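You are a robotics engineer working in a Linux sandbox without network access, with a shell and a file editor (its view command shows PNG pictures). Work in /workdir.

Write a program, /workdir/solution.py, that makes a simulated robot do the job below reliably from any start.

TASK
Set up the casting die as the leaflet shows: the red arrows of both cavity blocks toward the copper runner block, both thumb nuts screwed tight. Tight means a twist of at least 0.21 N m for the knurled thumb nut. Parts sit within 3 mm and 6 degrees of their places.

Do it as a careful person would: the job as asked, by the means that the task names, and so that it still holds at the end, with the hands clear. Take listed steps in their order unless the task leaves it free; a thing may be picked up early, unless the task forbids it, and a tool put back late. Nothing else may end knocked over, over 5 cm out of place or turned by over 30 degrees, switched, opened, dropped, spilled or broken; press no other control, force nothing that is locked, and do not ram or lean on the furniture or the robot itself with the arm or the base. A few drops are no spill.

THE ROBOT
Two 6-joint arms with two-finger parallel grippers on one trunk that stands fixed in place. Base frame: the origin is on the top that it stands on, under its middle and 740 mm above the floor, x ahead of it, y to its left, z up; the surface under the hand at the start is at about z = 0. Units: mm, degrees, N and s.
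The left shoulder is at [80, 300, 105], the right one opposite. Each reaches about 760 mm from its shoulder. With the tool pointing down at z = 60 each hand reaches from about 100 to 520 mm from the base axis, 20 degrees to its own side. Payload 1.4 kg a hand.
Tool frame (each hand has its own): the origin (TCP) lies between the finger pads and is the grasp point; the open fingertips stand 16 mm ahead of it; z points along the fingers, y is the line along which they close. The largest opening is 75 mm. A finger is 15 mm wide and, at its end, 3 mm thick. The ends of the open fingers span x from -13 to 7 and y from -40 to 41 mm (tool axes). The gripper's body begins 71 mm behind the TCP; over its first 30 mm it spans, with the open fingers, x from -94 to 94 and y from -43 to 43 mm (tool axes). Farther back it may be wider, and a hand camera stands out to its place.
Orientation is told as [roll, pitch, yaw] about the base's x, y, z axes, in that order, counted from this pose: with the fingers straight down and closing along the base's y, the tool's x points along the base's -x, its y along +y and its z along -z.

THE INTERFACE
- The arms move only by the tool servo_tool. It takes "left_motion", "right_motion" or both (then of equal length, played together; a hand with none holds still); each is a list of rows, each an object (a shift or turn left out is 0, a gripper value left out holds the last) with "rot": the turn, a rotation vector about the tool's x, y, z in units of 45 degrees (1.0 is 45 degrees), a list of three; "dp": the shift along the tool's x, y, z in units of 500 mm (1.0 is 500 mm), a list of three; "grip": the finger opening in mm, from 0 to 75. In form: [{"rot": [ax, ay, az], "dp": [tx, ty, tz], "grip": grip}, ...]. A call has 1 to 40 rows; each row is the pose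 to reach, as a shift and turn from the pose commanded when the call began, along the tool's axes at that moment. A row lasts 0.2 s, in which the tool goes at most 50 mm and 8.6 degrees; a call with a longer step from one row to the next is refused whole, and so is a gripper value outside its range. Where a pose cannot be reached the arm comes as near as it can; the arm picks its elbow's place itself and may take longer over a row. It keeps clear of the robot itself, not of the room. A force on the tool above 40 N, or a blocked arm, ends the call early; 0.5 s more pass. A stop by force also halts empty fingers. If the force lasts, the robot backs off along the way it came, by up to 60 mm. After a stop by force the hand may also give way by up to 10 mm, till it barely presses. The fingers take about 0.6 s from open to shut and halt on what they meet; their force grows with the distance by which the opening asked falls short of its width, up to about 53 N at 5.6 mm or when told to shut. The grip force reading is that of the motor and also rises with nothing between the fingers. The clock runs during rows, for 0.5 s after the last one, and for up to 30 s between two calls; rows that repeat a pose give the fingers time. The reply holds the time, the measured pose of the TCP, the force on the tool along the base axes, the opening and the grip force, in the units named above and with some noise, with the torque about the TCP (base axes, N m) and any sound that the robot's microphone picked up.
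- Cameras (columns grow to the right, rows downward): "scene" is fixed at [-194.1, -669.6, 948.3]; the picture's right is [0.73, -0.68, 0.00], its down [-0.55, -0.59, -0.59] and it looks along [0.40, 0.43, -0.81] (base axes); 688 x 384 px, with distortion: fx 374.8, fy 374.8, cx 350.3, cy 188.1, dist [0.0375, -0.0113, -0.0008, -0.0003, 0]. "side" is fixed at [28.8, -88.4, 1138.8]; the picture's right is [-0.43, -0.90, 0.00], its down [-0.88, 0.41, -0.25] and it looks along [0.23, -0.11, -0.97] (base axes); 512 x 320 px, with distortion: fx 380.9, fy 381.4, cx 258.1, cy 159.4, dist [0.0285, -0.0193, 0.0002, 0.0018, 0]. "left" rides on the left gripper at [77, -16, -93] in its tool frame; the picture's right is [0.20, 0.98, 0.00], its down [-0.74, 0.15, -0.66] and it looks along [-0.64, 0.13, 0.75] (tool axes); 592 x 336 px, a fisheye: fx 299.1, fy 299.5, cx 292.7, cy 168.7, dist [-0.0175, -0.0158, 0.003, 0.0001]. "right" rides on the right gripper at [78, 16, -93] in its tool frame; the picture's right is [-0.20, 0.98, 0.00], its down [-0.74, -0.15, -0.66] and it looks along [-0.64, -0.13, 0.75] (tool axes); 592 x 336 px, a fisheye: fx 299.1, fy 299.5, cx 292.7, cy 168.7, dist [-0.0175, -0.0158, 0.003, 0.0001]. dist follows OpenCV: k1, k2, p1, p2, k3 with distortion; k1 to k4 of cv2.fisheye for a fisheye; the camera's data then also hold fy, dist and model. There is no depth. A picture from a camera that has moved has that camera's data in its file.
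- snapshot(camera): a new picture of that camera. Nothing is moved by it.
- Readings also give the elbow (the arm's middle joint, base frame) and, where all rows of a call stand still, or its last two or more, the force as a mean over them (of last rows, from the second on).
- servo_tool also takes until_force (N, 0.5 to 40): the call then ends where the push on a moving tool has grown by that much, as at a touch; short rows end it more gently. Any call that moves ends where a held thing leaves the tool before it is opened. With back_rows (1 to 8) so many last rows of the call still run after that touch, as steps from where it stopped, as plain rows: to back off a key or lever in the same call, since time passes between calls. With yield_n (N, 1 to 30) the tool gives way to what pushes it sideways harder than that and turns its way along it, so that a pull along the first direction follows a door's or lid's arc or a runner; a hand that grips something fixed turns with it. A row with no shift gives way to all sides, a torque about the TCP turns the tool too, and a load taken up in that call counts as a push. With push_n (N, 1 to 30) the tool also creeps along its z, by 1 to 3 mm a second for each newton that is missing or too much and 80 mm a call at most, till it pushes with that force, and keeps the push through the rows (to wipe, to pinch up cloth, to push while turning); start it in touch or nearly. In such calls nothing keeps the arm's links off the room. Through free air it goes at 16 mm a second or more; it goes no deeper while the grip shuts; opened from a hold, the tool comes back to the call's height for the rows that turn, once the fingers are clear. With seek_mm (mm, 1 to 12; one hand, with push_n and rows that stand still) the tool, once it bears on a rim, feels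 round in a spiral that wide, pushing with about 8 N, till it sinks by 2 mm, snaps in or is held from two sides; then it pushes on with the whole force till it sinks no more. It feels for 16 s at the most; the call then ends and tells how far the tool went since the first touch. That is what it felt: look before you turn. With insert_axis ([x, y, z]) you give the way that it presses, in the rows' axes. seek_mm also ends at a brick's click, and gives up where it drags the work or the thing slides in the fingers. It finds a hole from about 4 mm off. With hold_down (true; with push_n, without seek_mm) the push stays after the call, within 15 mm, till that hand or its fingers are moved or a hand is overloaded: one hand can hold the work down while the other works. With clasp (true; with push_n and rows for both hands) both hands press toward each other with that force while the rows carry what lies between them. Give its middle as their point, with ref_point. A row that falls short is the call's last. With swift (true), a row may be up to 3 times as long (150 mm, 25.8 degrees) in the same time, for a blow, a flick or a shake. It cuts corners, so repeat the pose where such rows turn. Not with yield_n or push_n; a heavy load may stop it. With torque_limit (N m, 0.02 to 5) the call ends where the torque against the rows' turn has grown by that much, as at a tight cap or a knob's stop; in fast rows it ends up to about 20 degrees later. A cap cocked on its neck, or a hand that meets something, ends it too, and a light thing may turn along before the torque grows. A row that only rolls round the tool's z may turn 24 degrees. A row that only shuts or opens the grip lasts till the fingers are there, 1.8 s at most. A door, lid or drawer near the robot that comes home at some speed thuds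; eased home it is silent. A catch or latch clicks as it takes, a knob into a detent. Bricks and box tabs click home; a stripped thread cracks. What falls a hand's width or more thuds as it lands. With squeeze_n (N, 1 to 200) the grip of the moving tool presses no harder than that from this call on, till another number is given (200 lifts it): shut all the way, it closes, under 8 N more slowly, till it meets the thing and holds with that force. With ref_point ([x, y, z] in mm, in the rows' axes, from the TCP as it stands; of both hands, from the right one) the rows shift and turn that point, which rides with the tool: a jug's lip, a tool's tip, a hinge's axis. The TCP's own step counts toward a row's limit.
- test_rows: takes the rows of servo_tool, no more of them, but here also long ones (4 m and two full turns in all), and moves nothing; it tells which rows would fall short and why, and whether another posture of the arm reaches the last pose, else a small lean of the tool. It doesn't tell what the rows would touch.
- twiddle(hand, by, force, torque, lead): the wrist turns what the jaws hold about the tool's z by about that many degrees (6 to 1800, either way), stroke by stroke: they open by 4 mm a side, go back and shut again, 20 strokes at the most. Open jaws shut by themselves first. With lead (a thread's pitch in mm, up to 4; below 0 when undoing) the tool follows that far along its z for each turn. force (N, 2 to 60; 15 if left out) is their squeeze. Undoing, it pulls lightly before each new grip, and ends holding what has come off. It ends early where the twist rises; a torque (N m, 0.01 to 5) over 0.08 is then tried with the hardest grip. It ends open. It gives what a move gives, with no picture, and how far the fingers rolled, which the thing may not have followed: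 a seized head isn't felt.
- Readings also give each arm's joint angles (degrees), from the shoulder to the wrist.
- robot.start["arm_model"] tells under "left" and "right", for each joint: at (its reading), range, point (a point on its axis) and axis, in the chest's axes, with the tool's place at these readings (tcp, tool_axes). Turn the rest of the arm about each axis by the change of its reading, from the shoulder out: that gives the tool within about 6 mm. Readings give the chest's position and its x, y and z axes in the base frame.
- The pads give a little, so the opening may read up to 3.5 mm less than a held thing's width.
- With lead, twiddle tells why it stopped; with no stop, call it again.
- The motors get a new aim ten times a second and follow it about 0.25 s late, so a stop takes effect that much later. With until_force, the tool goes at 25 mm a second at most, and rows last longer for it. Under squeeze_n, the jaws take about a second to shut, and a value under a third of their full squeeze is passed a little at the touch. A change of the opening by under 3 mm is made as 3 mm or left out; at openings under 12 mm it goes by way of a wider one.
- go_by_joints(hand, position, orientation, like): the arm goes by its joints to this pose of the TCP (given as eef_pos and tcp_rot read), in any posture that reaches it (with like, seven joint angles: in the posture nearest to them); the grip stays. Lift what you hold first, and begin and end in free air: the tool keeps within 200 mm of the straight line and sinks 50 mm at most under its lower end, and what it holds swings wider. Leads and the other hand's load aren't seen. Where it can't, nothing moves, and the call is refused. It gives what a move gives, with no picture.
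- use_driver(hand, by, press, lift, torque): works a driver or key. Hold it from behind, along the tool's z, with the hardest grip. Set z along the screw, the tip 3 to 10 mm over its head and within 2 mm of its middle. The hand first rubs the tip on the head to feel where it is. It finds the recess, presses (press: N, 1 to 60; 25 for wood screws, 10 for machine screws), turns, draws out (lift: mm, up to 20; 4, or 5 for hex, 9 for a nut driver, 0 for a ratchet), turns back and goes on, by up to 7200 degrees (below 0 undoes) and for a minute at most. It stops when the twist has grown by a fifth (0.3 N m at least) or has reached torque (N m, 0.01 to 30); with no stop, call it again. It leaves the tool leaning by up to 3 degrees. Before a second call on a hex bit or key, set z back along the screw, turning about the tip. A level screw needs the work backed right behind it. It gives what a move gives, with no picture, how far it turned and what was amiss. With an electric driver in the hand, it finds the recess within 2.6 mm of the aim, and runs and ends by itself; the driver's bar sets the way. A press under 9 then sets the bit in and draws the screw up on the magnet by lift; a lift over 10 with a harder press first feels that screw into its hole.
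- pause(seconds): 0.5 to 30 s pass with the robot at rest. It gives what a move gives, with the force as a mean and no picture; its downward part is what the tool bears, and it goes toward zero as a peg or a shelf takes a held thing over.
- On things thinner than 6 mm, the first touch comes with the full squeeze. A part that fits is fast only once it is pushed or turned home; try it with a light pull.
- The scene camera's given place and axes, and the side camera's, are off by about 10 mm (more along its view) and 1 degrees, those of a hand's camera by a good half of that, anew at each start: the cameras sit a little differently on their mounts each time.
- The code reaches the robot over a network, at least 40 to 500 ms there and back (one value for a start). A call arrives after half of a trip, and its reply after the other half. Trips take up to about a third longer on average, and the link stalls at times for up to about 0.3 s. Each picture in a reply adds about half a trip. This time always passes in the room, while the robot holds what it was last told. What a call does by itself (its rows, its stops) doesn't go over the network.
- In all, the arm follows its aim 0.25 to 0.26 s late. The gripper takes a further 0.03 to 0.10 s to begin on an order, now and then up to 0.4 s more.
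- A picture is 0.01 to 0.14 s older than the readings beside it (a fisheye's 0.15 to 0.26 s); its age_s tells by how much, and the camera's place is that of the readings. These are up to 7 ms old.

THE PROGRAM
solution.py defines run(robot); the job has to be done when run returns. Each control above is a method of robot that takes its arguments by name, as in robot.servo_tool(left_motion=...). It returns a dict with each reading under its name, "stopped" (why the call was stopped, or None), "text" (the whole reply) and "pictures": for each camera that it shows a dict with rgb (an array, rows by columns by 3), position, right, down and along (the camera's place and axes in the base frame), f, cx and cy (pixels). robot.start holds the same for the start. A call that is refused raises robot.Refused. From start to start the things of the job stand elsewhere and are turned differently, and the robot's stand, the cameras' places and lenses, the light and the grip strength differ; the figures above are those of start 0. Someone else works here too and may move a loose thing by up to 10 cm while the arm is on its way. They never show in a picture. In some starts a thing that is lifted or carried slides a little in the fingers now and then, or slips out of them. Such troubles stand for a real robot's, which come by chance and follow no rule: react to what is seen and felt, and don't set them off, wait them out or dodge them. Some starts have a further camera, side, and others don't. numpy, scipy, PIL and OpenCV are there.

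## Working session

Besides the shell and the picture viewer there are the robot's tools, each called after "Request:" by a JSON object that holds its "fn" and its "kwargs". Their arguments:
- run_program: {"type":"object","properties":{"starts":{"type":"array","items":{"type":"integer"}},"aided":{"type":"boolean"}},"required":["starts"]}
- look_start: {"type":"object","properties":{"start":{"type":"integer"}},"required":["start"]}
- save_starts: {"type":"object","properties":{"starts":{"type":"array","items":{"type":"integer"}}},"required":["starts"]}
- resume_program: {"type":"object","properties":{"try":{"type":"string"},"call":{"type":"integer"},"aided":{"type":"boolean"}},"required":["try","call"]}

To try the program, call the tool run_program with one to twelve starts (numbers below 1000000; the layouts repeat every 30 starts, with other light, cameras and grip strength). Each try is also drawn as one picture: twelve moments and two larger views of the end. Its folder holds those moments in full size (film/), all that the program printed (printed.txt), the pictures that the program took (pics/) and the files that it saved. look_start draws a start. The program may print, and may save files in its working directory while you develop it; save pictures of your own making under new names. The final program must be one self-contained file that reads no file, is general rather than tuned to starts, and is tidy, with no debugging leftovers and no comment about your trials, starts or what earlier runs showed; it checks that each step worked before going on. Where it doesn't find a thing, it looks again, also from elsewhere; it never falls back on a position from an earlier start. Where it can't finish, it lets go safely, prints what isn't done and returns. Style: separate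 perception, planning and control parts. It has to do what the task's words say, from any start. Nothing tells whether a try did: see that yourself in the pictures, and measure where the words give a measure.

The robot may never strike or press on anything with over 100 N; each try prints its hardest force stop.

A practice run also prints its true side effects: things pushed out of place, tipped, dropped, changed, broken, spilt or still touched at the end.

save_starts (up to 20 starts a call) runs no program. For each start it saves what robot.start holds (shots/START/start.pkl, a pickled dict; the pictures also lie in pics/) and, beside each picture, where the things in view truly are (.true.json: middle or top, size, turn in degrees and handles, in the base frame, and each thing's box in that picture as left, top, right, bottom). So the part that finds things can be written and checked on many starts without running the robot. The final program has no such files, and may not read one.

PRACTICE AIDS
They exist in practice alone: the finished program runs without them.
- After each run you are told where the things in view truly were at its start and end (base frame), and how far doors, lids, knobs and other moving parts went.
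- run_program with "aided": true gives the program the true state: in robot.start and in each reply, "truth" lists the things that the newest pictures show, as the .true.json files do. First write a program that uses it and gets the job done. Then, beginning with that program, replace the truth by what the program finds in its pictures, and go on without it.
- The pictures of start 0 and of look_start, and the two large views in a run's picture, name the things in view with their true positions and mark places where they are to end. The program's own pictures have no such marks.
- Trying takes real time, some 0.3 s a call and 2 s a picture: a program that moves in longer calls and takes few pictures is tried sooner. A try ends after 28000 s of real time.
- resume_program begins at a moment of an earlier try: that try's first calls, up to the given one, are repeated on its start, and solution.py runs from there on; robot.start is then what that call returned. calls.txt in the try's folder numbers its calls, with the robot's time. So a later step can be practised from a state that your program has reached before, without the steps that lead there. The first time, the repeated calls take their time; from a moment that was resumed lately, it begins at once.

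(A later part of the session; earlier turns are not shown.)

```bash
cd /workdir && cat src/70_job.py src/66_screwing.py src/68_scout.py
```

```text
# ======================================================================================
# The job
# ======================================================================================

MOST_TROUBLES = 7


class Job:
    def __init__(self, robot):
        arms = {side: Arm(robot, side) for side in SIDES}
        first = robot.start["pictures"]
        mounts = {side: inverse(arm.reading) @ camera_pose(first[side]) for side, arm in arms.items()}
        self.world = World({side: arm.chain for side, arm in arms.items()}, mounts)
        eyes, bench = Eyes(self.world), Bench()
        self.hands = {side: Hand(arm, self.world, eyes, bench) for side, arm in arms.items()}
        self.scout = Scout(self.hands, self.world, eyes, bench)
        self.planner = Planner(self.world, bench, self.scout.parked)
        self.steps = leaflet()
        self.nuts = {}
        for side, arm in arms.items():
            eyes.find_fingers(Picture(first[side], side, (arm.joints, np.zeros(6)), arm.gap))

    def do(self):
        self.scout.survey()
        self.work()

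    def work(self):
        for seats in self.steps:
            self.persist(self.fill, seats)
        first, second = self.steps[-1]
        for seat, action in ((second, Screwing.snug), (first, Screwing.snug), (first, Screwing.tighten),
                             (second, Screwing.tighten), (first, Screwing.tighten)):
            self.persist(self.screw, seat, action)

    def persist(self, action, *arguments):
        """Does a step; after a trouble it puts things in order and goes on."""
        trouble = None
        for _ in range(MOST_TROUBLES):
            try:
                if trouble:
                    self.recover(trouble)
                return action(*arguments)
            except Trouble as caught:
                print(f"Trouble: {caught}")
                trouble = caught
        raise trouble

    def recover(self, trouble):
        if trouble.lost in self.world.bodies:
            self.world.lose(trouble.lost)
        self.free_hands()
        if trouble.lost:
            self.scout.search(trouble.lost.kind, trouble.lost.origin[:3, 3])

    def free_hands(self):
        """Draws the hands up out of the work and sets down what they hold."""
        for side, hand in self.hands.items():
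            hand.back_off()
            if hand.load:
                self.scout.hand(side).put_down(self.planner.set_down(hand.load, side))

    def loose(self, kind):
        """The bodies of a kind that are not fitted yet; they are looked for if there are none."""
        for _ in range(2):
            bodies = [body for body in self.world.of_kind(kind) if not body.fitted]
            if bodies:
                return bodies
            self.scout.search(kind)
        raise Trouble(f"no {kind.name} is found")

    def fill(self, seats):
        """Fills the seats of one step of the leaflet."""
        self.loose(BOLSTER)
        for _ in range(8):
            free = [seat for seat in seats if not seat.body]
            if not free:
                return
            self.carry_out(self.planner.next_move(self.loose(free[0].kind), free))
        raise Trouble(f"the {seats[0].kind.name} doesn't get to its place")

    def carry_out(self, move):
        hand = self.scout.hand(move.side)
        hand.take(move)
        if not move.seat:
            return hand.put_down(move)
        fitting = Fitting(hand, move)
        fitting.insert()
        if move.body.kind is NUT:
            fitting.let_go()
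            self.nuts[move.seat] = Screwing(hand, move.seat)
            self.persist(self.screw, move.seat, Screwing.run_down)
        else:
            fitting.leave()

    def screw(self, seat, action):
        screwing = self.nuts[seat]
        if not screwing.at_nut:
            for other in self.nuts.values():
                other.leave()
            self.scout.hand(screwing.hand.side)
            screwing.reach()
        action(screwing)

    def undone(self):
        left = [f"{seat.kind.name} not in place" for seats in self.steps for seat in seats if not seat.body]
        tight = sum(screwing.twist >= TIGHT for screwing in self.nuts.values())
        return left + ["thumb nut not tight"] * (NUT.count - tight)

    def withdraw(self):
        self.free_hands()
        for side in SIDES:
            self.scout.park(side)


def run(robot):
    job = Job(robot)
    for action in (job.do, job.withdraw):
        try:
            action()
        except Trouble as trouble:
            print(f"Stopped: {trouble}")
    print("Not done: " + ", ".join(job.undone()) if job.undone() else "The die is set up.")
# ======================================================================================
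# Control: screwing a nut down
# ======================================================================================

THREAD_PITCH = 1.25
ROLL_STEP = 8.0
LIGHT_SQUEEZE, HARD_SQUEEZE = 11, 46
TIGHT, SURELY_TIGHT = 0.21, 0.32    # N m


class Screwing:
    """Turns a nut that is on its stud, stroke by stroke.

    The pads slip round the nut at about 0.01 N m for each newton of squeeze, so they act as a clutch.
    """

    def __init__(self, hand, seat):
        self.hand, self.arm, self.world, self.seat, self.nut = hand, hand.arm, hand.world, seat, seat.body
        self.twist = 0.0

    @property
    def frame(self):
        return self.world.pose(self.nut.parent) @ self.seat.pose

    @property
    def height(self):
        return (inverse(self.frame) @ self.world.pose(self.nut))[2, 3]

    def tool_for(self, yaw, lift=0.0):
        return self.frame @ shift(z=self.height + lift - 2) @ grasp_of(NUT, yaw, 0)

    def sweep(self):
        """The yaws and postures of the longest clockwise stroke round the nut."""
        side, space = self.hand.side, Space(self.world, self.hand.bench, self.hand.side, self.nut)
        ahead = self.arm.chain.bearing(self.frame[:3, 3]) - yaw_of(self.frame)
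        runs = [[]]
        for yaw in ahead + np.arange(128, -129, -ROLL_STEP):
            joints = self.world.solve(side, self.tool_for(yaw), runs[-1][-1][1] if runs[-1] else None, margin=5)
            if joints is not None and space.room(joints, NUT.size[0] + 14)[0] > 3:
                runs[-1].append((yaw, joints))
            else:
                runs.append([])
        longest = max(runs, key=len)
        if len(longest) < 5:
            raise Trouble(f"the {side} hand has no room to turn the nut")
        return [yaw for yaw, _ in longest], [joints for _, joints in longest]

    @property
    def at_nut(self):
        return length((self.world.pose(self.hand.side) - self.tool_for(0))[:3, 3]) < 12

    def look(self):
        self.world.shake(self.nut, np.array([0, 0, 1.0, 0, 0, 0]))
        self.hand.look(self.nut)

    def reach(self):
        """Brings the open fingers round the nut."""
        yaws, _ = self.sweep()
        yaw = yaws[len(yaws) // 2]
        self.hand.fly(self.hand.posture_for(self.tool_for(yaw, 36), near=False), NUT.size[0] + 14)
        self.look()
        self.hand.settle(self.tool_for(yaw, 22))
        self.look()
        self.hand.settle(self.tool_for(yaw))

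    def leave(self):
        if self.at_nut:
            self.hand.ease(shift(z=36) @ self.world.pose(self.hand.side), stride=4, fading=2)

    def wind_back(self):
        """Turns the open hand to the start of a stroke; returns the stroke's postures."""
        _, postures = self.sweep()
        nearest = np.abs(np.array(postures) - self.arm.goal).max(axis=1).argmin()
        self.hand.check(self.arm.travel(postures[nearest::-1]))
        self.hand.settle()
        self.look()
        return postures

    def turn(self, postures):
        """Turns through these postures; returns the twist that is felt at the end, or None if the pads let go."""
        finished = self.arm.travel(postures[1:], push=DOWN)
        self.hand.sync()
        if not finished:
            return None
        lag = self.arm.goal - self.arm.joints + self.arm.give(self.arm.goal, DOWN)
        by_lag = STIFFNESS * lag @ (postures[-1] - postures[-2]) / ROLL_STEP
        return (by_lag + self.arm.torque[2] - JOINT_FRICTION_TORQUE) / 2

    def let_go(self):
        self.hand.check(self.arm.grip(NUT.size[0] + 11))

    def stroke(self):
        """One light stroke; returns how far that takes a free nut down."""
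        postures = self.wind_back()
        self.hand.check(self.arm.grip(0, LIGHT_SQUEEZE))
        self.turn(postures)
        self.let_go()
        return (len(postures) - 1) * ROLL_STEP / 360 * THREAD_PITCH

    def run_down(self):
        """Runs the nut down to just above its washer."""
        spare = self.height + 6
        while self.height > 2.1:
            spare -= self.stroke()
            if spare < 0:
                raise Trouble("the nut doesn't run down")

    def snug(self):
        self.look()
        left = self.height + 0.6
        while left > 0:
            left -= self.stroke()

    def tighten(self):
        """Turns with a hard grip till a firm twist is felt twice."""
        felt = []
        for squeeze in (HARD_SQUEEZE,) * 3 + (FULL_SQUEEZE,) * 3:
            postures = self.wind_back()
            self.hand.check(self.arm.grip(0, squeeze))
            for first in range(0, len(postures) - 3, 3):
                twist = self.turn(postures[first:first + 4])
                if twist is None:
                    break
                felt.append(twist)
                self.twist = sorted([0.0] + felt[-4:])[-2]
                if self.twist > SURELY_TIGHT:
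                    break
            self.let_go()
            if self.twist > SURELY_TIGHT:
                return
        if self.twist < TIGHT:
            raise Trouble("the nut doesn't get tight")
# ======================================================================================
# Control: looking round
# ======================================================================================

# Poses to look from, the inner ones first: bearing (outward), radius, height, roll (outward), pitch.
VIEWS = [(-10, 220, 150, 0, 0), (-30, 330, 190, 0, -15), (-30, 200, 145, -60, 0), (-70, 200, 145, -40, 0),
         (0, 200, 145, -110, 0), (0, 200, 145, -60, 0), (0, 200, 145, 110, 0), (15, 200, 145, 60, 0),
         (35, 330, 190, 0, -15), (60, 290, 145, -110, 0), (90, 290, 145, -110, 0), (60, 330, 190, 0, -15),
         (75, 200, 145, 60, 0)]
MORE_VIEWS = [(bearing, radius, 135, roll, pitch) for bearing in (-55, -20, 15, 50, 85)
              for radius, roll, pitch in ((240, 30, 0), (420, -20, -20))]
PARKINGS = [(bearing, 170, 150, 0, 0) for bearing in (45, 30, 15, 0)]


class Scout:
    """Moves the hands' cameras about to find things, and keeps the idle arm out of the way."""

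    def __init__(self, hands, world, eyes, bench):
        self.hands, self.world, self.eyes, self.bench = hands, world, eyes, bench
        self.parked = {side: self.posture(side, PARKINGS[-1]) for side in SIDES}

    def posture(self, side, view):
        bearing, radius, height, roll, pitch = view
        chain, outward = self.world.chains[side], 1 if side == "left" else -1
        return chain.solve(chain.polar(bearing * outward, radius, height, roll * outward, pitch))

    def park(self, side):
        if np.abs(self.hands[side].arm.goal - self.parked[side]).max() > 1:
            self.hands[side].fly(self.parked[side])

    def hand(self, side):
        """A hand to work with, once the other one is parked."""
        self.park(opposite(side))
        return self.hands[side]

    def survey(self):
        """Looks over the whole bench with both hands, keeping to where the bench has been seen to reach."""
        pictures = []
        for side, hand in self.hands.items():
            hand.arm.jump(self.parked[side])
            hand.sync()
        for side, hand in self.hands.items():
            for view in VIEWS:
                joints = self.posture(side, view)
                if Space(self.world, self.bench, side).room_along([hand.arm.goal, joints, joints], OPEN, None, 15) > 15:
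                    hand.check(hand.arm.travel([joints]))
                    pictures.append(hand.picture())
                    self.bench.take(pictures[-1], self.world)
            self.park(side)
        self.read(pictures)
        self.bench.forget()
        for picture in pictures:
            self.eyes.enter(picture)
            self.eyes.follow(picture, self.world.bodies)
            self.bench.take(picture, self.world)
        self.bench.find_clutter(self.world)
        self.sync()
        for side in SIDES:
            postures = [self.posture(side, view) for view in PARKINGS]
            space = Space(self.world, self.bench, side)
            self.parked[side] = max(postures, key=lambda joints: space.room(joints, OPEN)[0])

    def sync(self):
        for hand in self.hands.values():
            hand.sync()

    def read(self, pictures):
        """Finds in these pictures what is missing."""
        self.eyes.take_landmarks(pictures, self.world.missing(LANDMARKS))
        self.eyes.take_loose(pictures, self.world.missing(LOOSE))
        self.eyes.take_pillars(pictures)
        self.sync()

    def visit(self, side, postures):
        """The pictures from those of these postures that can be reached."""
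        pictures, hand = [], self.hand(side)
        for joints in postures:
            space = Space(self.world, self.bench, side)
            if joints is not None and min(space.room(joints, OPEN)) > 15 and space.route(hand.arm.goal, joints, OPEN):
                hand.fly(joints, OPEN)
                hand.look()
                pictures.append(hand.last)
        return pictures

    def look_round(self, point):
        """Pictures of a place from three sides."""
        side = min(SIDES, key=lambda side: abs(self.world.chains[side].radius(point) - 280))
        chain, postures = self.world.chains[side], []
        space = Space(self.world, self.bench, side, parked=self.parked)
        for roll in (-75, 0, 75):
            options = [chain.solve(chain.polar(chain.bearing(point), max(chain.radius(point) - back, 170), height, roll * share, pitch))
                       for back, height, share, pitch in itertools.product((0, 70, 150), (115, 150), (1, 0.4), (0, -20))]
            postures.append(next((joints for joints in options if joints is not None and min(space.room(joints, OPEN)) > 15), None))
        return self.visit(side, postures)

    def search(self, kind, near=None):
        """Looks for the missing things of a kind: round a place first, and then all over the bench."""
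        if near is not None:
            self.read(self.look_round(near))
        for views in (VIEWS, MORE_VIEWS):
            for side in sorted(SIDES, key=lambda side: 0 if near is None else self.world.chains[side].radius(near)):
                if self.world.missing([kind]):
                    self.read(self.visit(side, [self.posture(side, view) for view in views]))
```

```bash
cd /workdir && cat src/00_head.py src/10_geometry.py src/20_chain.py src/24_kinds.py src/26_die.py src/34_world.py
```

```text
"""Sets up the casting die as the leaflet shows, with two soft-jointed arms and their hand cameras.

The file has these parts:
  geometry    poses and twists
  models      the shapes of the parts and of the hand, the arm's kinematics
  perception  finding things in pictures; one filter that holds their places and the arms' errors
  planning    grasps, free paths and places to put a part down
  control     moving the arms in spite of their friction, gripping, fitting and screwing
  job         the leaflet's steps, each one checked

Units are mm, degrees and N. Poses are 4 x 4 matrices; a twist is a shift and a rotation vector.
"""
import itertools
from dataclasses import dataclass, replace
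from functools import cached_property, lru_cache

import cv2
import numpy as np
from scipy.spatial import ConvexHull
from scipy.spatial.distance import cdist
from scipy.spatial.transform import Rotation


class Trouble(Exception):
    """A step did not go as planned; `lost` is a body whose place is no longer known."""

    def __init__(self, message, lost=None):
        super().__init__(message)
        self.lost = lost
# ======================================================================================
# Geometry
# ======================================================================================

RAD = np.pi / 180
TOOL_DOWN = np.diag([-1.0, 1.0, -1.0, 1.0])


def shift(x=0.0, y=0.0, z=0.0):
    pose = np.eye(4)
    pose[:3, 3] = x, y, z
    return pose


def turn(x=0.0, y=0.0, z=0.0):
    pose = np.eye(4)
    pose[:3, :3] = cv2.Rodrigues(np.array([x, y, z], float) * RAD)[0]
    return pose


def flat(x, y, yaw, z=0.0):
    return shift(x, y, z) @ turn(z=yaw)


def from_twist(twist):
    pose = turn(*twist[3:])
    pose[:3, 3] = twist[:3]
    return pose


def to_twist(pose):
    return np.concatenate([pose[:3, 3], Rotation.from_matrix(pose[:3, :3]).as_rotvec(degrees=True)])


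def from_axes(position, axes):
    pose = shift(*position)
    pose[:3, :3] = Rotation.from_matrix(np.array(axes, float).T).as_matrix()
    return pose


def inverse(pose):
    result = np.eye(4)
    result[:3, :3] = pose[:3, :3].T
    result[:3, 3] = -pose[:3, :3].T @ pose[:3, 3]
    return result


def apply(pose, points):
    return np.asarray(points, float) @ pose[:3, :3].T + pose[:3, 3]


def skew(v):
    return np.array([[0, -v[2], v[1]], [v[2], 0, -v[0]], [-v[1], v[0], 0]])


def adjoint(pose):
    """The matrix that tells a twist given in the frame `pose` in that frame's parent."""
    result = np.zeros((6, 6))
    result[:3, :3] = result[3:, 3:] = pose[:3, :3]
    result[:3, 3:] = skew(pose[:3, 3]) @ pose[:3, :3] * RAD
    return result


def yaw_of(pose):
    return np.arctan2(pose[1, 0], pose[0, 0]) / RAD


def tilt_of(pose):
    return np.arccos(np.clip(pose[2, 2], -1, 1)) / RAD


def wrap(angle, period=360.0):
    return (angle + period / 2) % period - period / 2


def length(vector):
    return float(np.linalg.norm(vector))


def heading(angle):
    return np.array([np.cos(angle * RAD), np.sin(angle * RAD)])


def tool_attitude(yaw, pitch):
    """The tool pointing down, then tipped about its closing line; below 0 it points ahead."""
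    return turn(z=yaw) @ turn(y=pitch) @ TOOL_DOWN
# ======================================================================================
# Models: the arm
# ======================================================================================

MOVING_JOINTS = [0, 1, 3, 4, 5, 6]


class Chain:
    """An arm's nominal kinematics."""

    def __init__(self, start, side):
        model = start["arm_model"][side]
        chest = np.array([0.0, 0.0, start["chest position"][2]])
        self.rest = np.array(model["at"])[MOVING_JOINTS]
        self.limits = np.array(model["range"])[MOVING_JOINTS]
        self.points = np.array(model["point"])[MOVING_JOINTS] + chest
        axes = np.array(model["axis"])[MOVING_JOINTS]
        self.axes = axes / np.linalg.norm(axes, axis=1, keepdims=True)
        self.tool = from_axes(model["tcp"] + chest, model["tool_axes"])
        self.foot = np.append(self.points[0, :2], 0.0)
        self.screws = np.hstack([np.cross(self.points, self.axes), self.axes])
        self.generators = np.zeros((6, 4, 4))
        for generator, screw in zip(self.generators, self.screws):
            generator[:3, :3], generator[:3, 3] = skew(screw[3:]), screw[:3]
        self.squares = self.generators @ self.generators

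    def links(self, joints):
        """How far each link is displaced from where it is at the rest angles."""
        angles = ((joints - self.rest) * RAD)[:, None, None]
        steps = np.eye(4) + np.sin(angles) * self.generators + (1 - np.cos(angles)) * self.squares
        return np.array(list(itertools.accumulate(steps, np.matmul)))

    def pose(self, joints):
        return self.links(joints)[-1] @ self.tool

    def forward(self, joints):
        """The tool's pose, and the twist that a degree of each joint gives it (base frame)."""
        links = self.links(joints)
        axes = np.einsum("jab,jb->ja", links[:, :3, :3], self.axes)
        x, y, z = (np.einsum("jab,jb->ja", links[:, :3, :3], self.points) + links[:, :3, 3]).T
        u, v, w = axes.T
        moments = np.array([y * w - z * v, z * u - x * w, x * v - y * u])
        return links[-1] @ self.tool, np.vstack([moments * RAD, axes.T])

    def spine(self, joints):
        """Points along the links from the shoulder to the wrist."""
        links = self.links(joints)
        knots = (np.einsum("jab,jb->ja", links[:, :3, :3], self.points) + links[:, :3, 3])[1:]
        return np.vstack([np.linspace(a, b, count) for a, b, count in zip(knots, knots[1:], (7, 7, 3, 2))])

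    def slack(self, joints):
        """How far the joints are from their limits."""
        return min((joints - self.limits[:, 0]).min(), (self.limits[:, 1] - joints).min())

    def bearing(self, point):
        return np.arctan2(point[1] - self.foot[1], point[0] - self.foot[0]) / RAD

    def radius(self, point):
        return length(point[:2] - self.foot[:2])

    def guess(self, target):
        bearing = self.bearing(target[:3, 3])
        roll = wrap(yaw_of(target @ turn(z=90)) - 90 - bearing)
        reach = self.radius(target[:3, 3]) - 250
        return np.array([bearing * self.axes[0, 2], 10 + reach / 5, 105 - reach / 4, 65, 90, roll * self.axes[5, 2]])

    def solve(self, target, seed=None, forward=None, margin=4.0):
        """The joint angles that bring the tool to `target`, or None."""
        joints = self.guess(target) if seed is None else np.array(seed, float)
        weights = np.array([1, 1, 1, 3, 3, 3.0])
        for _ in range(25):
            pose, twists = (forward or self.forward)(joints)
            error = to_twist(inverse(pose) @ target) * weights
            if np.abs(error).max() < 0.01:
                return joints if self.slack(joints) > margin else None
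            jacobian = adjoint(inverse(pose)) @ twists * weights[:, None]
            step = np.linalg.solve(jacobian.T @ jacobian + 0.002 * np.eye(6), jacobian.T @ error)
            joints = joints + step * min(1.0, 30 / np.abs(step).max())
        return None

    def steps(self, start, end, stride=36.0):
        """The straight way between two postures, in steps of at most `stride` and a sixth of that in degrees."""
        poses = [self.pose(joints) for joints in np.linspace(start, end, 5)]
        twists = np.array([to_twist(inverse(a) @ b) for a, b in zip(poses, poses[1:])])
        pace = 4 * max(np.linalg.norm(twists[:, :3], axis=1).max(), 6 * np.linalg.norm(twists[:, 3:], axis=1).max())
        return np.linspace(start, end, 2 + int(pace / stride))[1:]

    def polar(self, bearing, radius, height, roll=0.0, pitch=0.0):
        """A tool pose told from the arm's foot."""
        return shift(*(self.foot[:2] + radius * heading(bearing)), height) @ tool_attitude(bearing + roll, pitch)
@dataclass(eq=False)
class Kind:
    """A sort of thing on the bench. Its frame is at the middle of its foot, x along the die."""
    name: str
    shape: Shape
    count: int
    colour: str
    size: tuple
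    period: float                # the turn about z after which it looks the same; 0 if it is round
    weight: float = 0.0
    grip_height: float = 0.0     # where the pads take it, above its foot
    bite: float = 0.0            # how far the fingertips reach past that point
    closings: tuple = (0,)       # the turns of the hand in which it can be taken; 0 closes along its y
    rests: tuple = ((0, 0),)     # the tilts about y and x in which it may lie
    least_support: float = 0.5   # the share of its edges that a picture has to bear out

    @property
    def round(self):
        return self.period == 0

    @property
    def middle(self):
        return np.array([0, 0, self.size[2] / 2])

    def equivalents(self, pose):
        """The poses that look the same as this one."""
        return [pose @ turn(z=angle) for angle in np.arange(0, 360, self.period or 15)]

    def resting(self, rest, x, y, yaw, floor=0.0):
        """Its pose when it lies in one of its rests (tilts about y and x), its middle over x, y."""
        attitude = turn(z=yaw) @ turn(y=rest[0]) @ turn(x=rest[1]) @ shift(*-self.middle)
        return shift(x, y, floor - apply(attitude, self.shape.corners)[:, 2].min()) @ attitude


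BOLSTER = Kind("bolster", bolster_shape(), 1, "grey", (270, 90, 22), 180)
STAND = Kind("pin stand", stand_shape(), 1, "brown", (220, 52, 22), 180)
PLATE = Kind("clamp plate", plate_shape(), 1, "blue", (264, 52, 12), 180, 5.0, 7.5, 4.5)
COPPER = Kind("copper runner block", copper_shape(), 1, "copper", (28, 50, 38), 180, 5.0, 29, 9, (0, 90))
CAVITY = Kind("cavity block", cavity_shape(), 2, "pale", (69.8, 49.4, 20), 360, 5.2, 14.5, 5, (0, 180))
CORE = Kind("slot core", core_shape(), 2, "brass", (37.4, 15.4, 19), 180, 0.9, 14, 4, (0, 90))
COVER = Kind("cover block", cover_shape(), 2, "dark", (69.1, 49.8, 12), 180, 2.6, 7.5, 4)
PILLAR = Kind("guide pillar", turned_shape([(4, 0, 2, 5), (5, 2, 60, 5), (5, 60, 62, 4)], 0), 2, "pale", (10, 10, 62), 0, 0.4, 52, 8,
              least_support=0.33)
BUSH = Kind("sprue bush", turned_shape([(7, 0, 11.5, 7), (13.7, 11.5, 24, 13.7)], 9.7), 1, "brass",
            (27.4, 27.4, 24), 0, 0.5, 18.5, 3.5, rests=((0, 0), (90, 0), (60, 0)))
CONE = Kind("pouring cone", turned_shape([(8.3, 0, 12, 8.3), (20.7, 20.7, 36, 20.7)], 17.2), 1, "pale",
            (41.4, 41.4, 36), 0, 0.5, 29, 7, rests=((0, 0), (90, 0), (59, 0)))
WASHER = Kind("thick washer", turned_shape([(9.9, 0, 11.7, 9.9)], 4.5), 2, "pale", (19.8, 19.8, 12), 0, 0.2, 7.5, 4,
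              least_support=0.42)
NUT = Kind("thumb nut", turned_shape([(7.5, 0, 5, 7.5), (14.7, 5, 14, 14.7)], 4.4), 2, "brass",
           (29, 29, 14), 0, 0.5, 9, 5.5)

LANDMARKS = (BOLSTER, PLATE, STAND)
LOOSE = (COPPER, CAVITY, CORE, COVER, BUSH, CONE, WASHER, NUT)
# ======================================================================================
# Models: the die
# ======================================================================================


@dataclass
class Stage:
    """A moment of fitting a part, told in the frame of its seat."""
    place: tuple
    lean: tuple = (0, 0)         # how far its sides toward x and y are lowered, in degrees
    push: tuple = (0, 0, 0)
    stay: int = 0
    ceiling: float = np.inf      # a part that is still higher than this afterwards is caught on something

    @property
    def pose(self):
        return shift(*self.place) @ turn(-self.lean[1], self.lean[0])

    def mapped(self, matrix, lean_share):
        return replace(self, place=(*matrix @ self.place[:2], self.place[2]), lean=lean_share * matrix @ self.lean,
                       push=(*matrix @ self.push[:2], self.push[2]))


def entry(height, lean, slide, back=2.0):
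    """The fits are close and have no lead-in. So the part comes down leaning and a little short of its
    place, its low edge dips in, and it is slid on till the walls have lined it up."""
    return [Stage((*-back * np.sign(slide), height - 3.5), lean, stay=1),
            Stage((0, 0, height - 2), lean, (*slide, -2.5), 6)]


def upright(height, slide=(0, 0)):
    return [Stage((0, 0, height), (0, 0), (*slide, -2.5), 2, height + 3.5)]


def home(ceiling=1.8):
    return [Stage((0, 0, 0), (0, 0), (0, 0, -5), 4, ceiling)]


def centred():
    """The end of a loose fit, where nothing but the hand keeps the part in the middle."""
    return home(np.inf) + [Stage((0, 0, 0), (0, 0), (0, 0, -0.7), 4, 3)]


EITHER_SIDE = [np.diag([1, y]) for y in (1, -1)]
ANY_CORNER = [np.diag([x, y]) for x in (1, -1) for y in (1, -1)]
ANY_WAY = [turn(z=angle)[:2, :2] for angle in range(0, 360, 45)]


@dataclass(eq=False)
class Seat:
    """A part's place on the bolster. Its x points toward the middle of the die."""
    kind: Kind
    x: float
    z: float
    lane: list                   # points that lead down to just over the die
    stages: list
    variants: list               # the mirrorings and turns in which the stages can be played
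    body: object = None

    @property
    def pose(self):
        return flat(self.x, 0, 180 if self.x > 0 else 0, self.z)


def leaflet():
    """The steps of the leaflet after the bolster, each with the seats that it fills."""
    def pair(kind, x, *more):
        return [Seat(kind, x, *more), Seat(kind, -x, *more)]

    against_copper = [Stage((0, -2, 11), (0, 5), (1, 0, 0), 2), Stage((0, -2, 5), (0, 5), (1, 0, -1.5)),
                      Stage((0, 0, 4), (0, 5), (0.7, 2, -2.5), 6)]
    onto_stud = entry(30, (-12, 0), (1.0, 0), 2.0) + upright(24, (0.5, 0))
    return [
        [Seat(COPPER, 0, 10, [(0, 0, 40), (0, 0, 22)],
              entry(12, (8, 5), (0.5, 2)) + entry(6, (8, 1), (2, 0.5), 1.0) + upright(1, (1, 0)) + home(), ANY_CORNER)],
        pair(CAVITY, 49.5, 16, [(14, 0, 56), (-4, 0, 44), (-4, 0, 17)], against_copper + upright(1) + home(), EITHER_SIDE),
        pair(CORE, 49.5, 28, [(0, 0, 38), (0, 0, 18)],
             entry(5.8, (4, 10), (1.3, 1.3), 1.5) + upright(1, (0.5, 0.5)) + home(), ANY_CORNER),
        pair(COVER, 49.5, 36, [(9, 0, 34), (0, 0, 22)], [Stage((-0.5, 0, 9), (-3.5, 0), (0, 0, -2), 4)] + home(), EITHER_SIDE[:1]),
        pair(PILLAR, PILLAR_X, 6, [(-10, 0, 42), (0, 0, 26)],
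             entry(16, (10, 0), (1.0, 0), 2.0) + upright(10, (0.5, 0)) + home(4), ANY_WAY),
        [Seat(PLATE, 0, 48, [(0, 0, 62), (0, 0, 52)],
              entry(42, (0, -9), (0, 2), 1.5) + upright(34, (0, 0.7)) + upright(15) + home(), EITHER_SIDE)],
        [Seat(BUSH, 0, 48, [(0, 0, 45), (0, 0, 21)], entry(12, (8, 0), (0.7, 0), 1.0) + upright(5) + centred(), ANY_WAY)],
        [Seat(CONE, 0, 65, [(0, 0, 38), (0, 0, 17)], entry(7, (6, 0), (0.7, 0), 1.0) + upright(1) + centred(), ANY_WAY)],
        pair(WASHER, STUD_X, 60, [(0, 0, 50), (0, 0, 39)], onto_stud + centred(), ANY_WAY),
        pair(NUT, STUD_X, 72, [(0, 0, 38), (0, 0, 27)], entry(18, (-10, 0), (1.0, 0), 2.0) + upright(12) + upright(6.5), ANY_WAY),
    ]
# ======================================================================================
# Perception: the filter
# ======================================================================================

SIDES = ("left", "right")
FRICTION_LAG = np.array([0.35, 0.95, 1.0, 0.6, 0.65, 0.6])

# What keeps an arm's true pose from its readings: (mean, standard deviation) of six numbers each.
ARM_ERRORS = {
    "offset": (0, [2, 1, 1, 2, 2, 2.5]),
    "base": (0, [2, 2, 3, 0.7, 0.7, 1]),
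    "mount": (0, [3.5, 3.5, 8, 0.4, 0.4, 0.4]),
    "backlash": ([-0.13, -0.02, 0, -0.03, -0.16, -0.25], [0.04, 0.02, 0.02, 0.04, 0.05, 0.08]),
    "sag": ([0, 0.8, 0.5, 4, 4, 4], [0.01, 0.5, 0.5, 2, 2, 2]),
    "play": (0, [0.06, 0.03, 0.03, 0.07, 0.09, 0.13]),
}
MODEL_DOUBT = np.diag(np.square([0.15, 0.15, 0.2, 0.2, 0.2, 0.1]))
ON_BENCH = np.array([10, 10, 0.1, 0.1, 0.1, 6])
SLID = np.array([4.0, 0.4, 4.0, 1.5, 10.0, 1.5])
IN_STAND = np.array([0.7, 0.7, 0.3, 1.2, 1.2, 0.1])


def opposite(side):
    return SIDES[side == "left"]


def doubt_about(kind, pose, deviation, axes=None):
    """The covariance of a pose that may shift along and turn about given axes through the thing's middle."""
    frame = np.eye(4) if axes is None else axes.copy()
    frame[:3, 3] = apply(pose, kind.middle)
    spread = adjoint(inverse(pose) @ frame) * deviation
    return spread @ spread.T


class Body:
    """A thing whose pose is followed. It rests on the bench (no parent), on a body or in a hand (a side)."""

    def __init__(self, kind, slot):
        self.kind, self.slot = kind, slot
        self.parent, self.origin = None, np.eye(4)
        self.fitted = False
        self.arrow_votes = 0


class World:
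    """A Kalman filter over the errors of both arms and the poses of all bodies."""

    def __init__(self, chains, mounts):
        self.chains, self.mounts = chains, mounts
        self.mean, self.covariance = np.zeros(0), np.zeros((0, 0))
        self.errors = {side: {name: self.allot(*prior) for name, prior in ARM_ERRORS.items()} for side in SIDES}
        self.trunk = trunk_shape([chain.foot for chain in chains.values()])
        self.postures = {}
        self.bodies = []
        self.fingers = {side: Body(None, self.allot(0, 0.3)) for side in SIDES}
        for side, fingers in self.fingers.items():
            fingers.parent = side

    def allot(self, mean, deviation):
        slot = slice(len(self.mean), len(self.mean) + 6)
        self.mean, self.covariance = np.pad(self.mean, (0, 6)), np.pad(self.covariance, (0, 6))
        self.reset(slot, mean, np.diag(np.ones(6) * np.square(deviation)))
        return slot

    def reset(self, slot, mean, covariance):
        self.mean[slot] = mean
        self.covariance[slot] = self.covariance[:, slot] = 0
        self.covariance[slot, slot] = covariance

    def add(self, kind, pose, parent=None, deviation=ON_BENCH):
        body = Body(kind, self.allot(0, 1))
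        self.bodies.append(body)
        self.put(body, pose, parent, deviation)
        return body

    def put(self, body, pose, parent=None, deviation=ON_BENCH, axes=None):
        """Starts a body afresh at a pose in the base frame; `deviation` is along the base's axes or `axes`."""
        body.parent, body.origin = parent, inverse(self.frame(parent)[0]) @ pose
        self.reset(body.slot, 0, doubt_about(body.kind, pose, deviation, axes))

    def shake(self, body, deviation):
        """Allows that a body has moved a little."""
        self.covariance[body.slot, body.slot] += doubt_about(body.kind, self.pose(body), deviation)

    def flip(self, body):
        """Turns a body's frame half round about its z."""
        change = np.eye(len(self.mean))
        change[body.slot, body.slot] = adjoint(turn(z=180))
        body.origin = body.origin @ turn(z=180)
        self.mean, self.covariance = change @ self.mean, change @ self.covariance @ change.T

    def of_kind(self, kind):
        return [body for body in self.bodies if body.kind is kind]

    def missing(self, kinds):
        return [kind for kind in kinds if len(self.of_kind(kind)) < kind.count]

    def lose(self, body):
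        """Stops following a body; its origin keeps where it was last."""
        self.put(body, self.pose(body))
        self.bodies.remove(body)

    def set_posture(self, side, joints, lag):
        """Tells where an arm is now. The play in its joints is partly kept over a short move."""
        if side in self.postures:
            kept = np.exp(-np.abs(joints - self.postures[side][0]) / 1.5)
            slot, scale = self.errors[side]["play"], np.ones(len(self.mean))
            scale[slot] = kept
            self.mean *= scale
            self.covariance *= np.outer(scale, scale)
            self.covariance[slot, slot] += np.diag((1 - kept ** 2) * np.square(ARM_ERRORS["play"][1]))
        self.postures[side] = (np.array(joints), np.clip(lag / FRICTION_LAG, -1, 1))

    def true_forward(self, side, joints, lag=0.0):
        """The tool's true pose at these readings, and the twists of the joints."""
        return self.tool_at(side, joints, lag)[:2]

    def solve(self, side, target, seed=None, margin=3.0):
        """The readings at which the tool truly is at `target`, or None."""
        chain = self.chains[side]
        if seed is None:
            seed = chain.solve(target, margin=-12) if chain.radius(target[:3, 3]) < 720 else None
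        return None if seed is None else chain.solve(target, seed, lambda joints: self.true_forward(side, joints), margin)

    def tool_at(self, side, joints, lag):
        chain, errors = self.chains[side], {name: self.mean[slot] for name, slot in self.errors[side].items()}
        pose, twists = chain.forward(joints)
        x, y, _ = apply(pose, (-30, 0, -90))
        levers = -(twists[2] / RAD + twists[3] * y - twists[4] * x) / 1000
        pose, twists = chain.forward(joints + errors["offset"] + errors["backlash"] * lag + errors["sag"] * levers
                                     + errors["play"])
        base = shift(*chain.foot) @ from_twist(errors["base"]) @ shift(*-chain.foot)
        return base @ pose, adjoint(base) @ twists, levers

    def frame(self, owner):
        """The pose of the bench, a hand or a body, and its twists for a change of each number in the filter."""
        slopes = np.zeros((6, len(self.mean)))
        if owner is None:
            return np.eye(4), slopes
        if owner in SIDES:
            (joints, lag), slots = self.postures[owner], self.errors[owner]
            pose, twists, levers = self.tool_at(owner, joints, lag)
            slopes[:, slots["offset"]] = slopes[:, slots["play"]] = twists
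            slopes[:, slots["backlash"]], slopes[:, slots["sag"]] = twists * lag, twists * levers
            slopes[:, slots["base"]] = adjoint(shift(*self.chains[owner].foot))
            return pose, slopes
        pose, slopes = self.frame(owner.parent)
        return self.chained(pose @ owner.origin, slopes, owner.slot)

    def chained(self, pose, slopes, slot):
        moved = pose @ from_twist(self.mean[slot])
        pivot = pose.copy()
        pivot[:3, 3] = moved[:3, 3]
        slopes[:, slot] = adjoint(pivot)
        return moved, slopes

    def pose(self, owner):
        return self.frame(owner)[0]

    def camera(self, side):
        pose, slopes = self.frame(side)
        return self.chained(pose @ self.mounts[side], slopes, self.errors[side]["mount"])

    def view(self, side, body):
        """A body's pose in a camera's frame, and its slopes in the body's own frame."""
        (camera, camera_slopes), (pose, slopes) = self.camera(side), self.frame(body)
        return inverse(camera) @ pose, adjoint(inverse(pose)) @ (slopes - camera_slopes)

    def leeway(self, side, body):
        """What may put a body well off where a camera expects it: it slid in the hand, or the joints played."""
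        more = np.zeros_like(self.covariance)
        if body.parent == side and body.kind:
            more[body.slot, body.slot] = doubt_about(body.kind, self.pose(body), SLID, self.pose(side))
        else:
            slot = self.errors[side]["play"]
            more[slot, slot] = np.diag(np.square(ARM_ERRORS["play"][1])) * 49
        return more

    def expect(self, side, body, leeway=0.0):
        """A body's pose in a camera's frame and its covariance, with a share of the leeway."""
        view, slopes = self.view(side, body)
        return view, slopes @ (self.covariance + leeway ** 2 * self.leeway(side, body)) @ slopes.T

    def expect_at(self, side, kind, pose):
        """Like `expect`, for a thing that is not followed yet."""
        camera, slopes = self.camera(side)
        slopes = adjoint(inverse(pose)) @ slopes
        return inverse(camera) @ pose, slopes @ self.covariance @ slopes.T + doubt_about(kind, pose, ON_BENCH)

    def make_room_for(self, side, body, match):
        """Allows as much of the leeway as a match needs; False if even all of it can't explain the match."""
        for share in (0, 0.3, 0.6, 1):
            view, covariance = self.expect(side, body, share)
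            urge = match.pull + match.information @ to_twist(inverse(view) @ match.view)
            spread = match.information + match.information @ (covariance + MODEL_DOUBT) @ match.information
            if urge @ np.linalg.solve(spread + 1e-3 * np.eye(6), urge) < (16 if share < 1 else 30):
                self.covariance += share ** 2 * self.leeway(side, body)
                return True
        return False

    def absorb(self, side, body, match):
        """Takes a match in, as an iterated Kalman step, unless it is too surprising."""
        if not self.make_room_for(side, body, match):
            return False
        before = self.mean.copy()
        for _ in range(3):
            view, slopes = self.view(side, body)
            shared = self.covariance @ slopes.T
            gain = shared @ np.linalg.inv(np.eye(6) + match.information @ slopes @ shared)
            misfit = to_twist(inverse(match.view) @ view) + slopes @ (before - self.mean)
            self.mean = before + gain @ (match.pull - match.information @ misfit)
        self.covariance -= gain @ match.information @ shared.T
        self.covariance = (self.covariance + self.covariance.T) / 2
        return True

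    def loosen(self, factor):
        """Forgets some of what was learnt, so that new pictures count for more."""
        self.covariance *= factor
```

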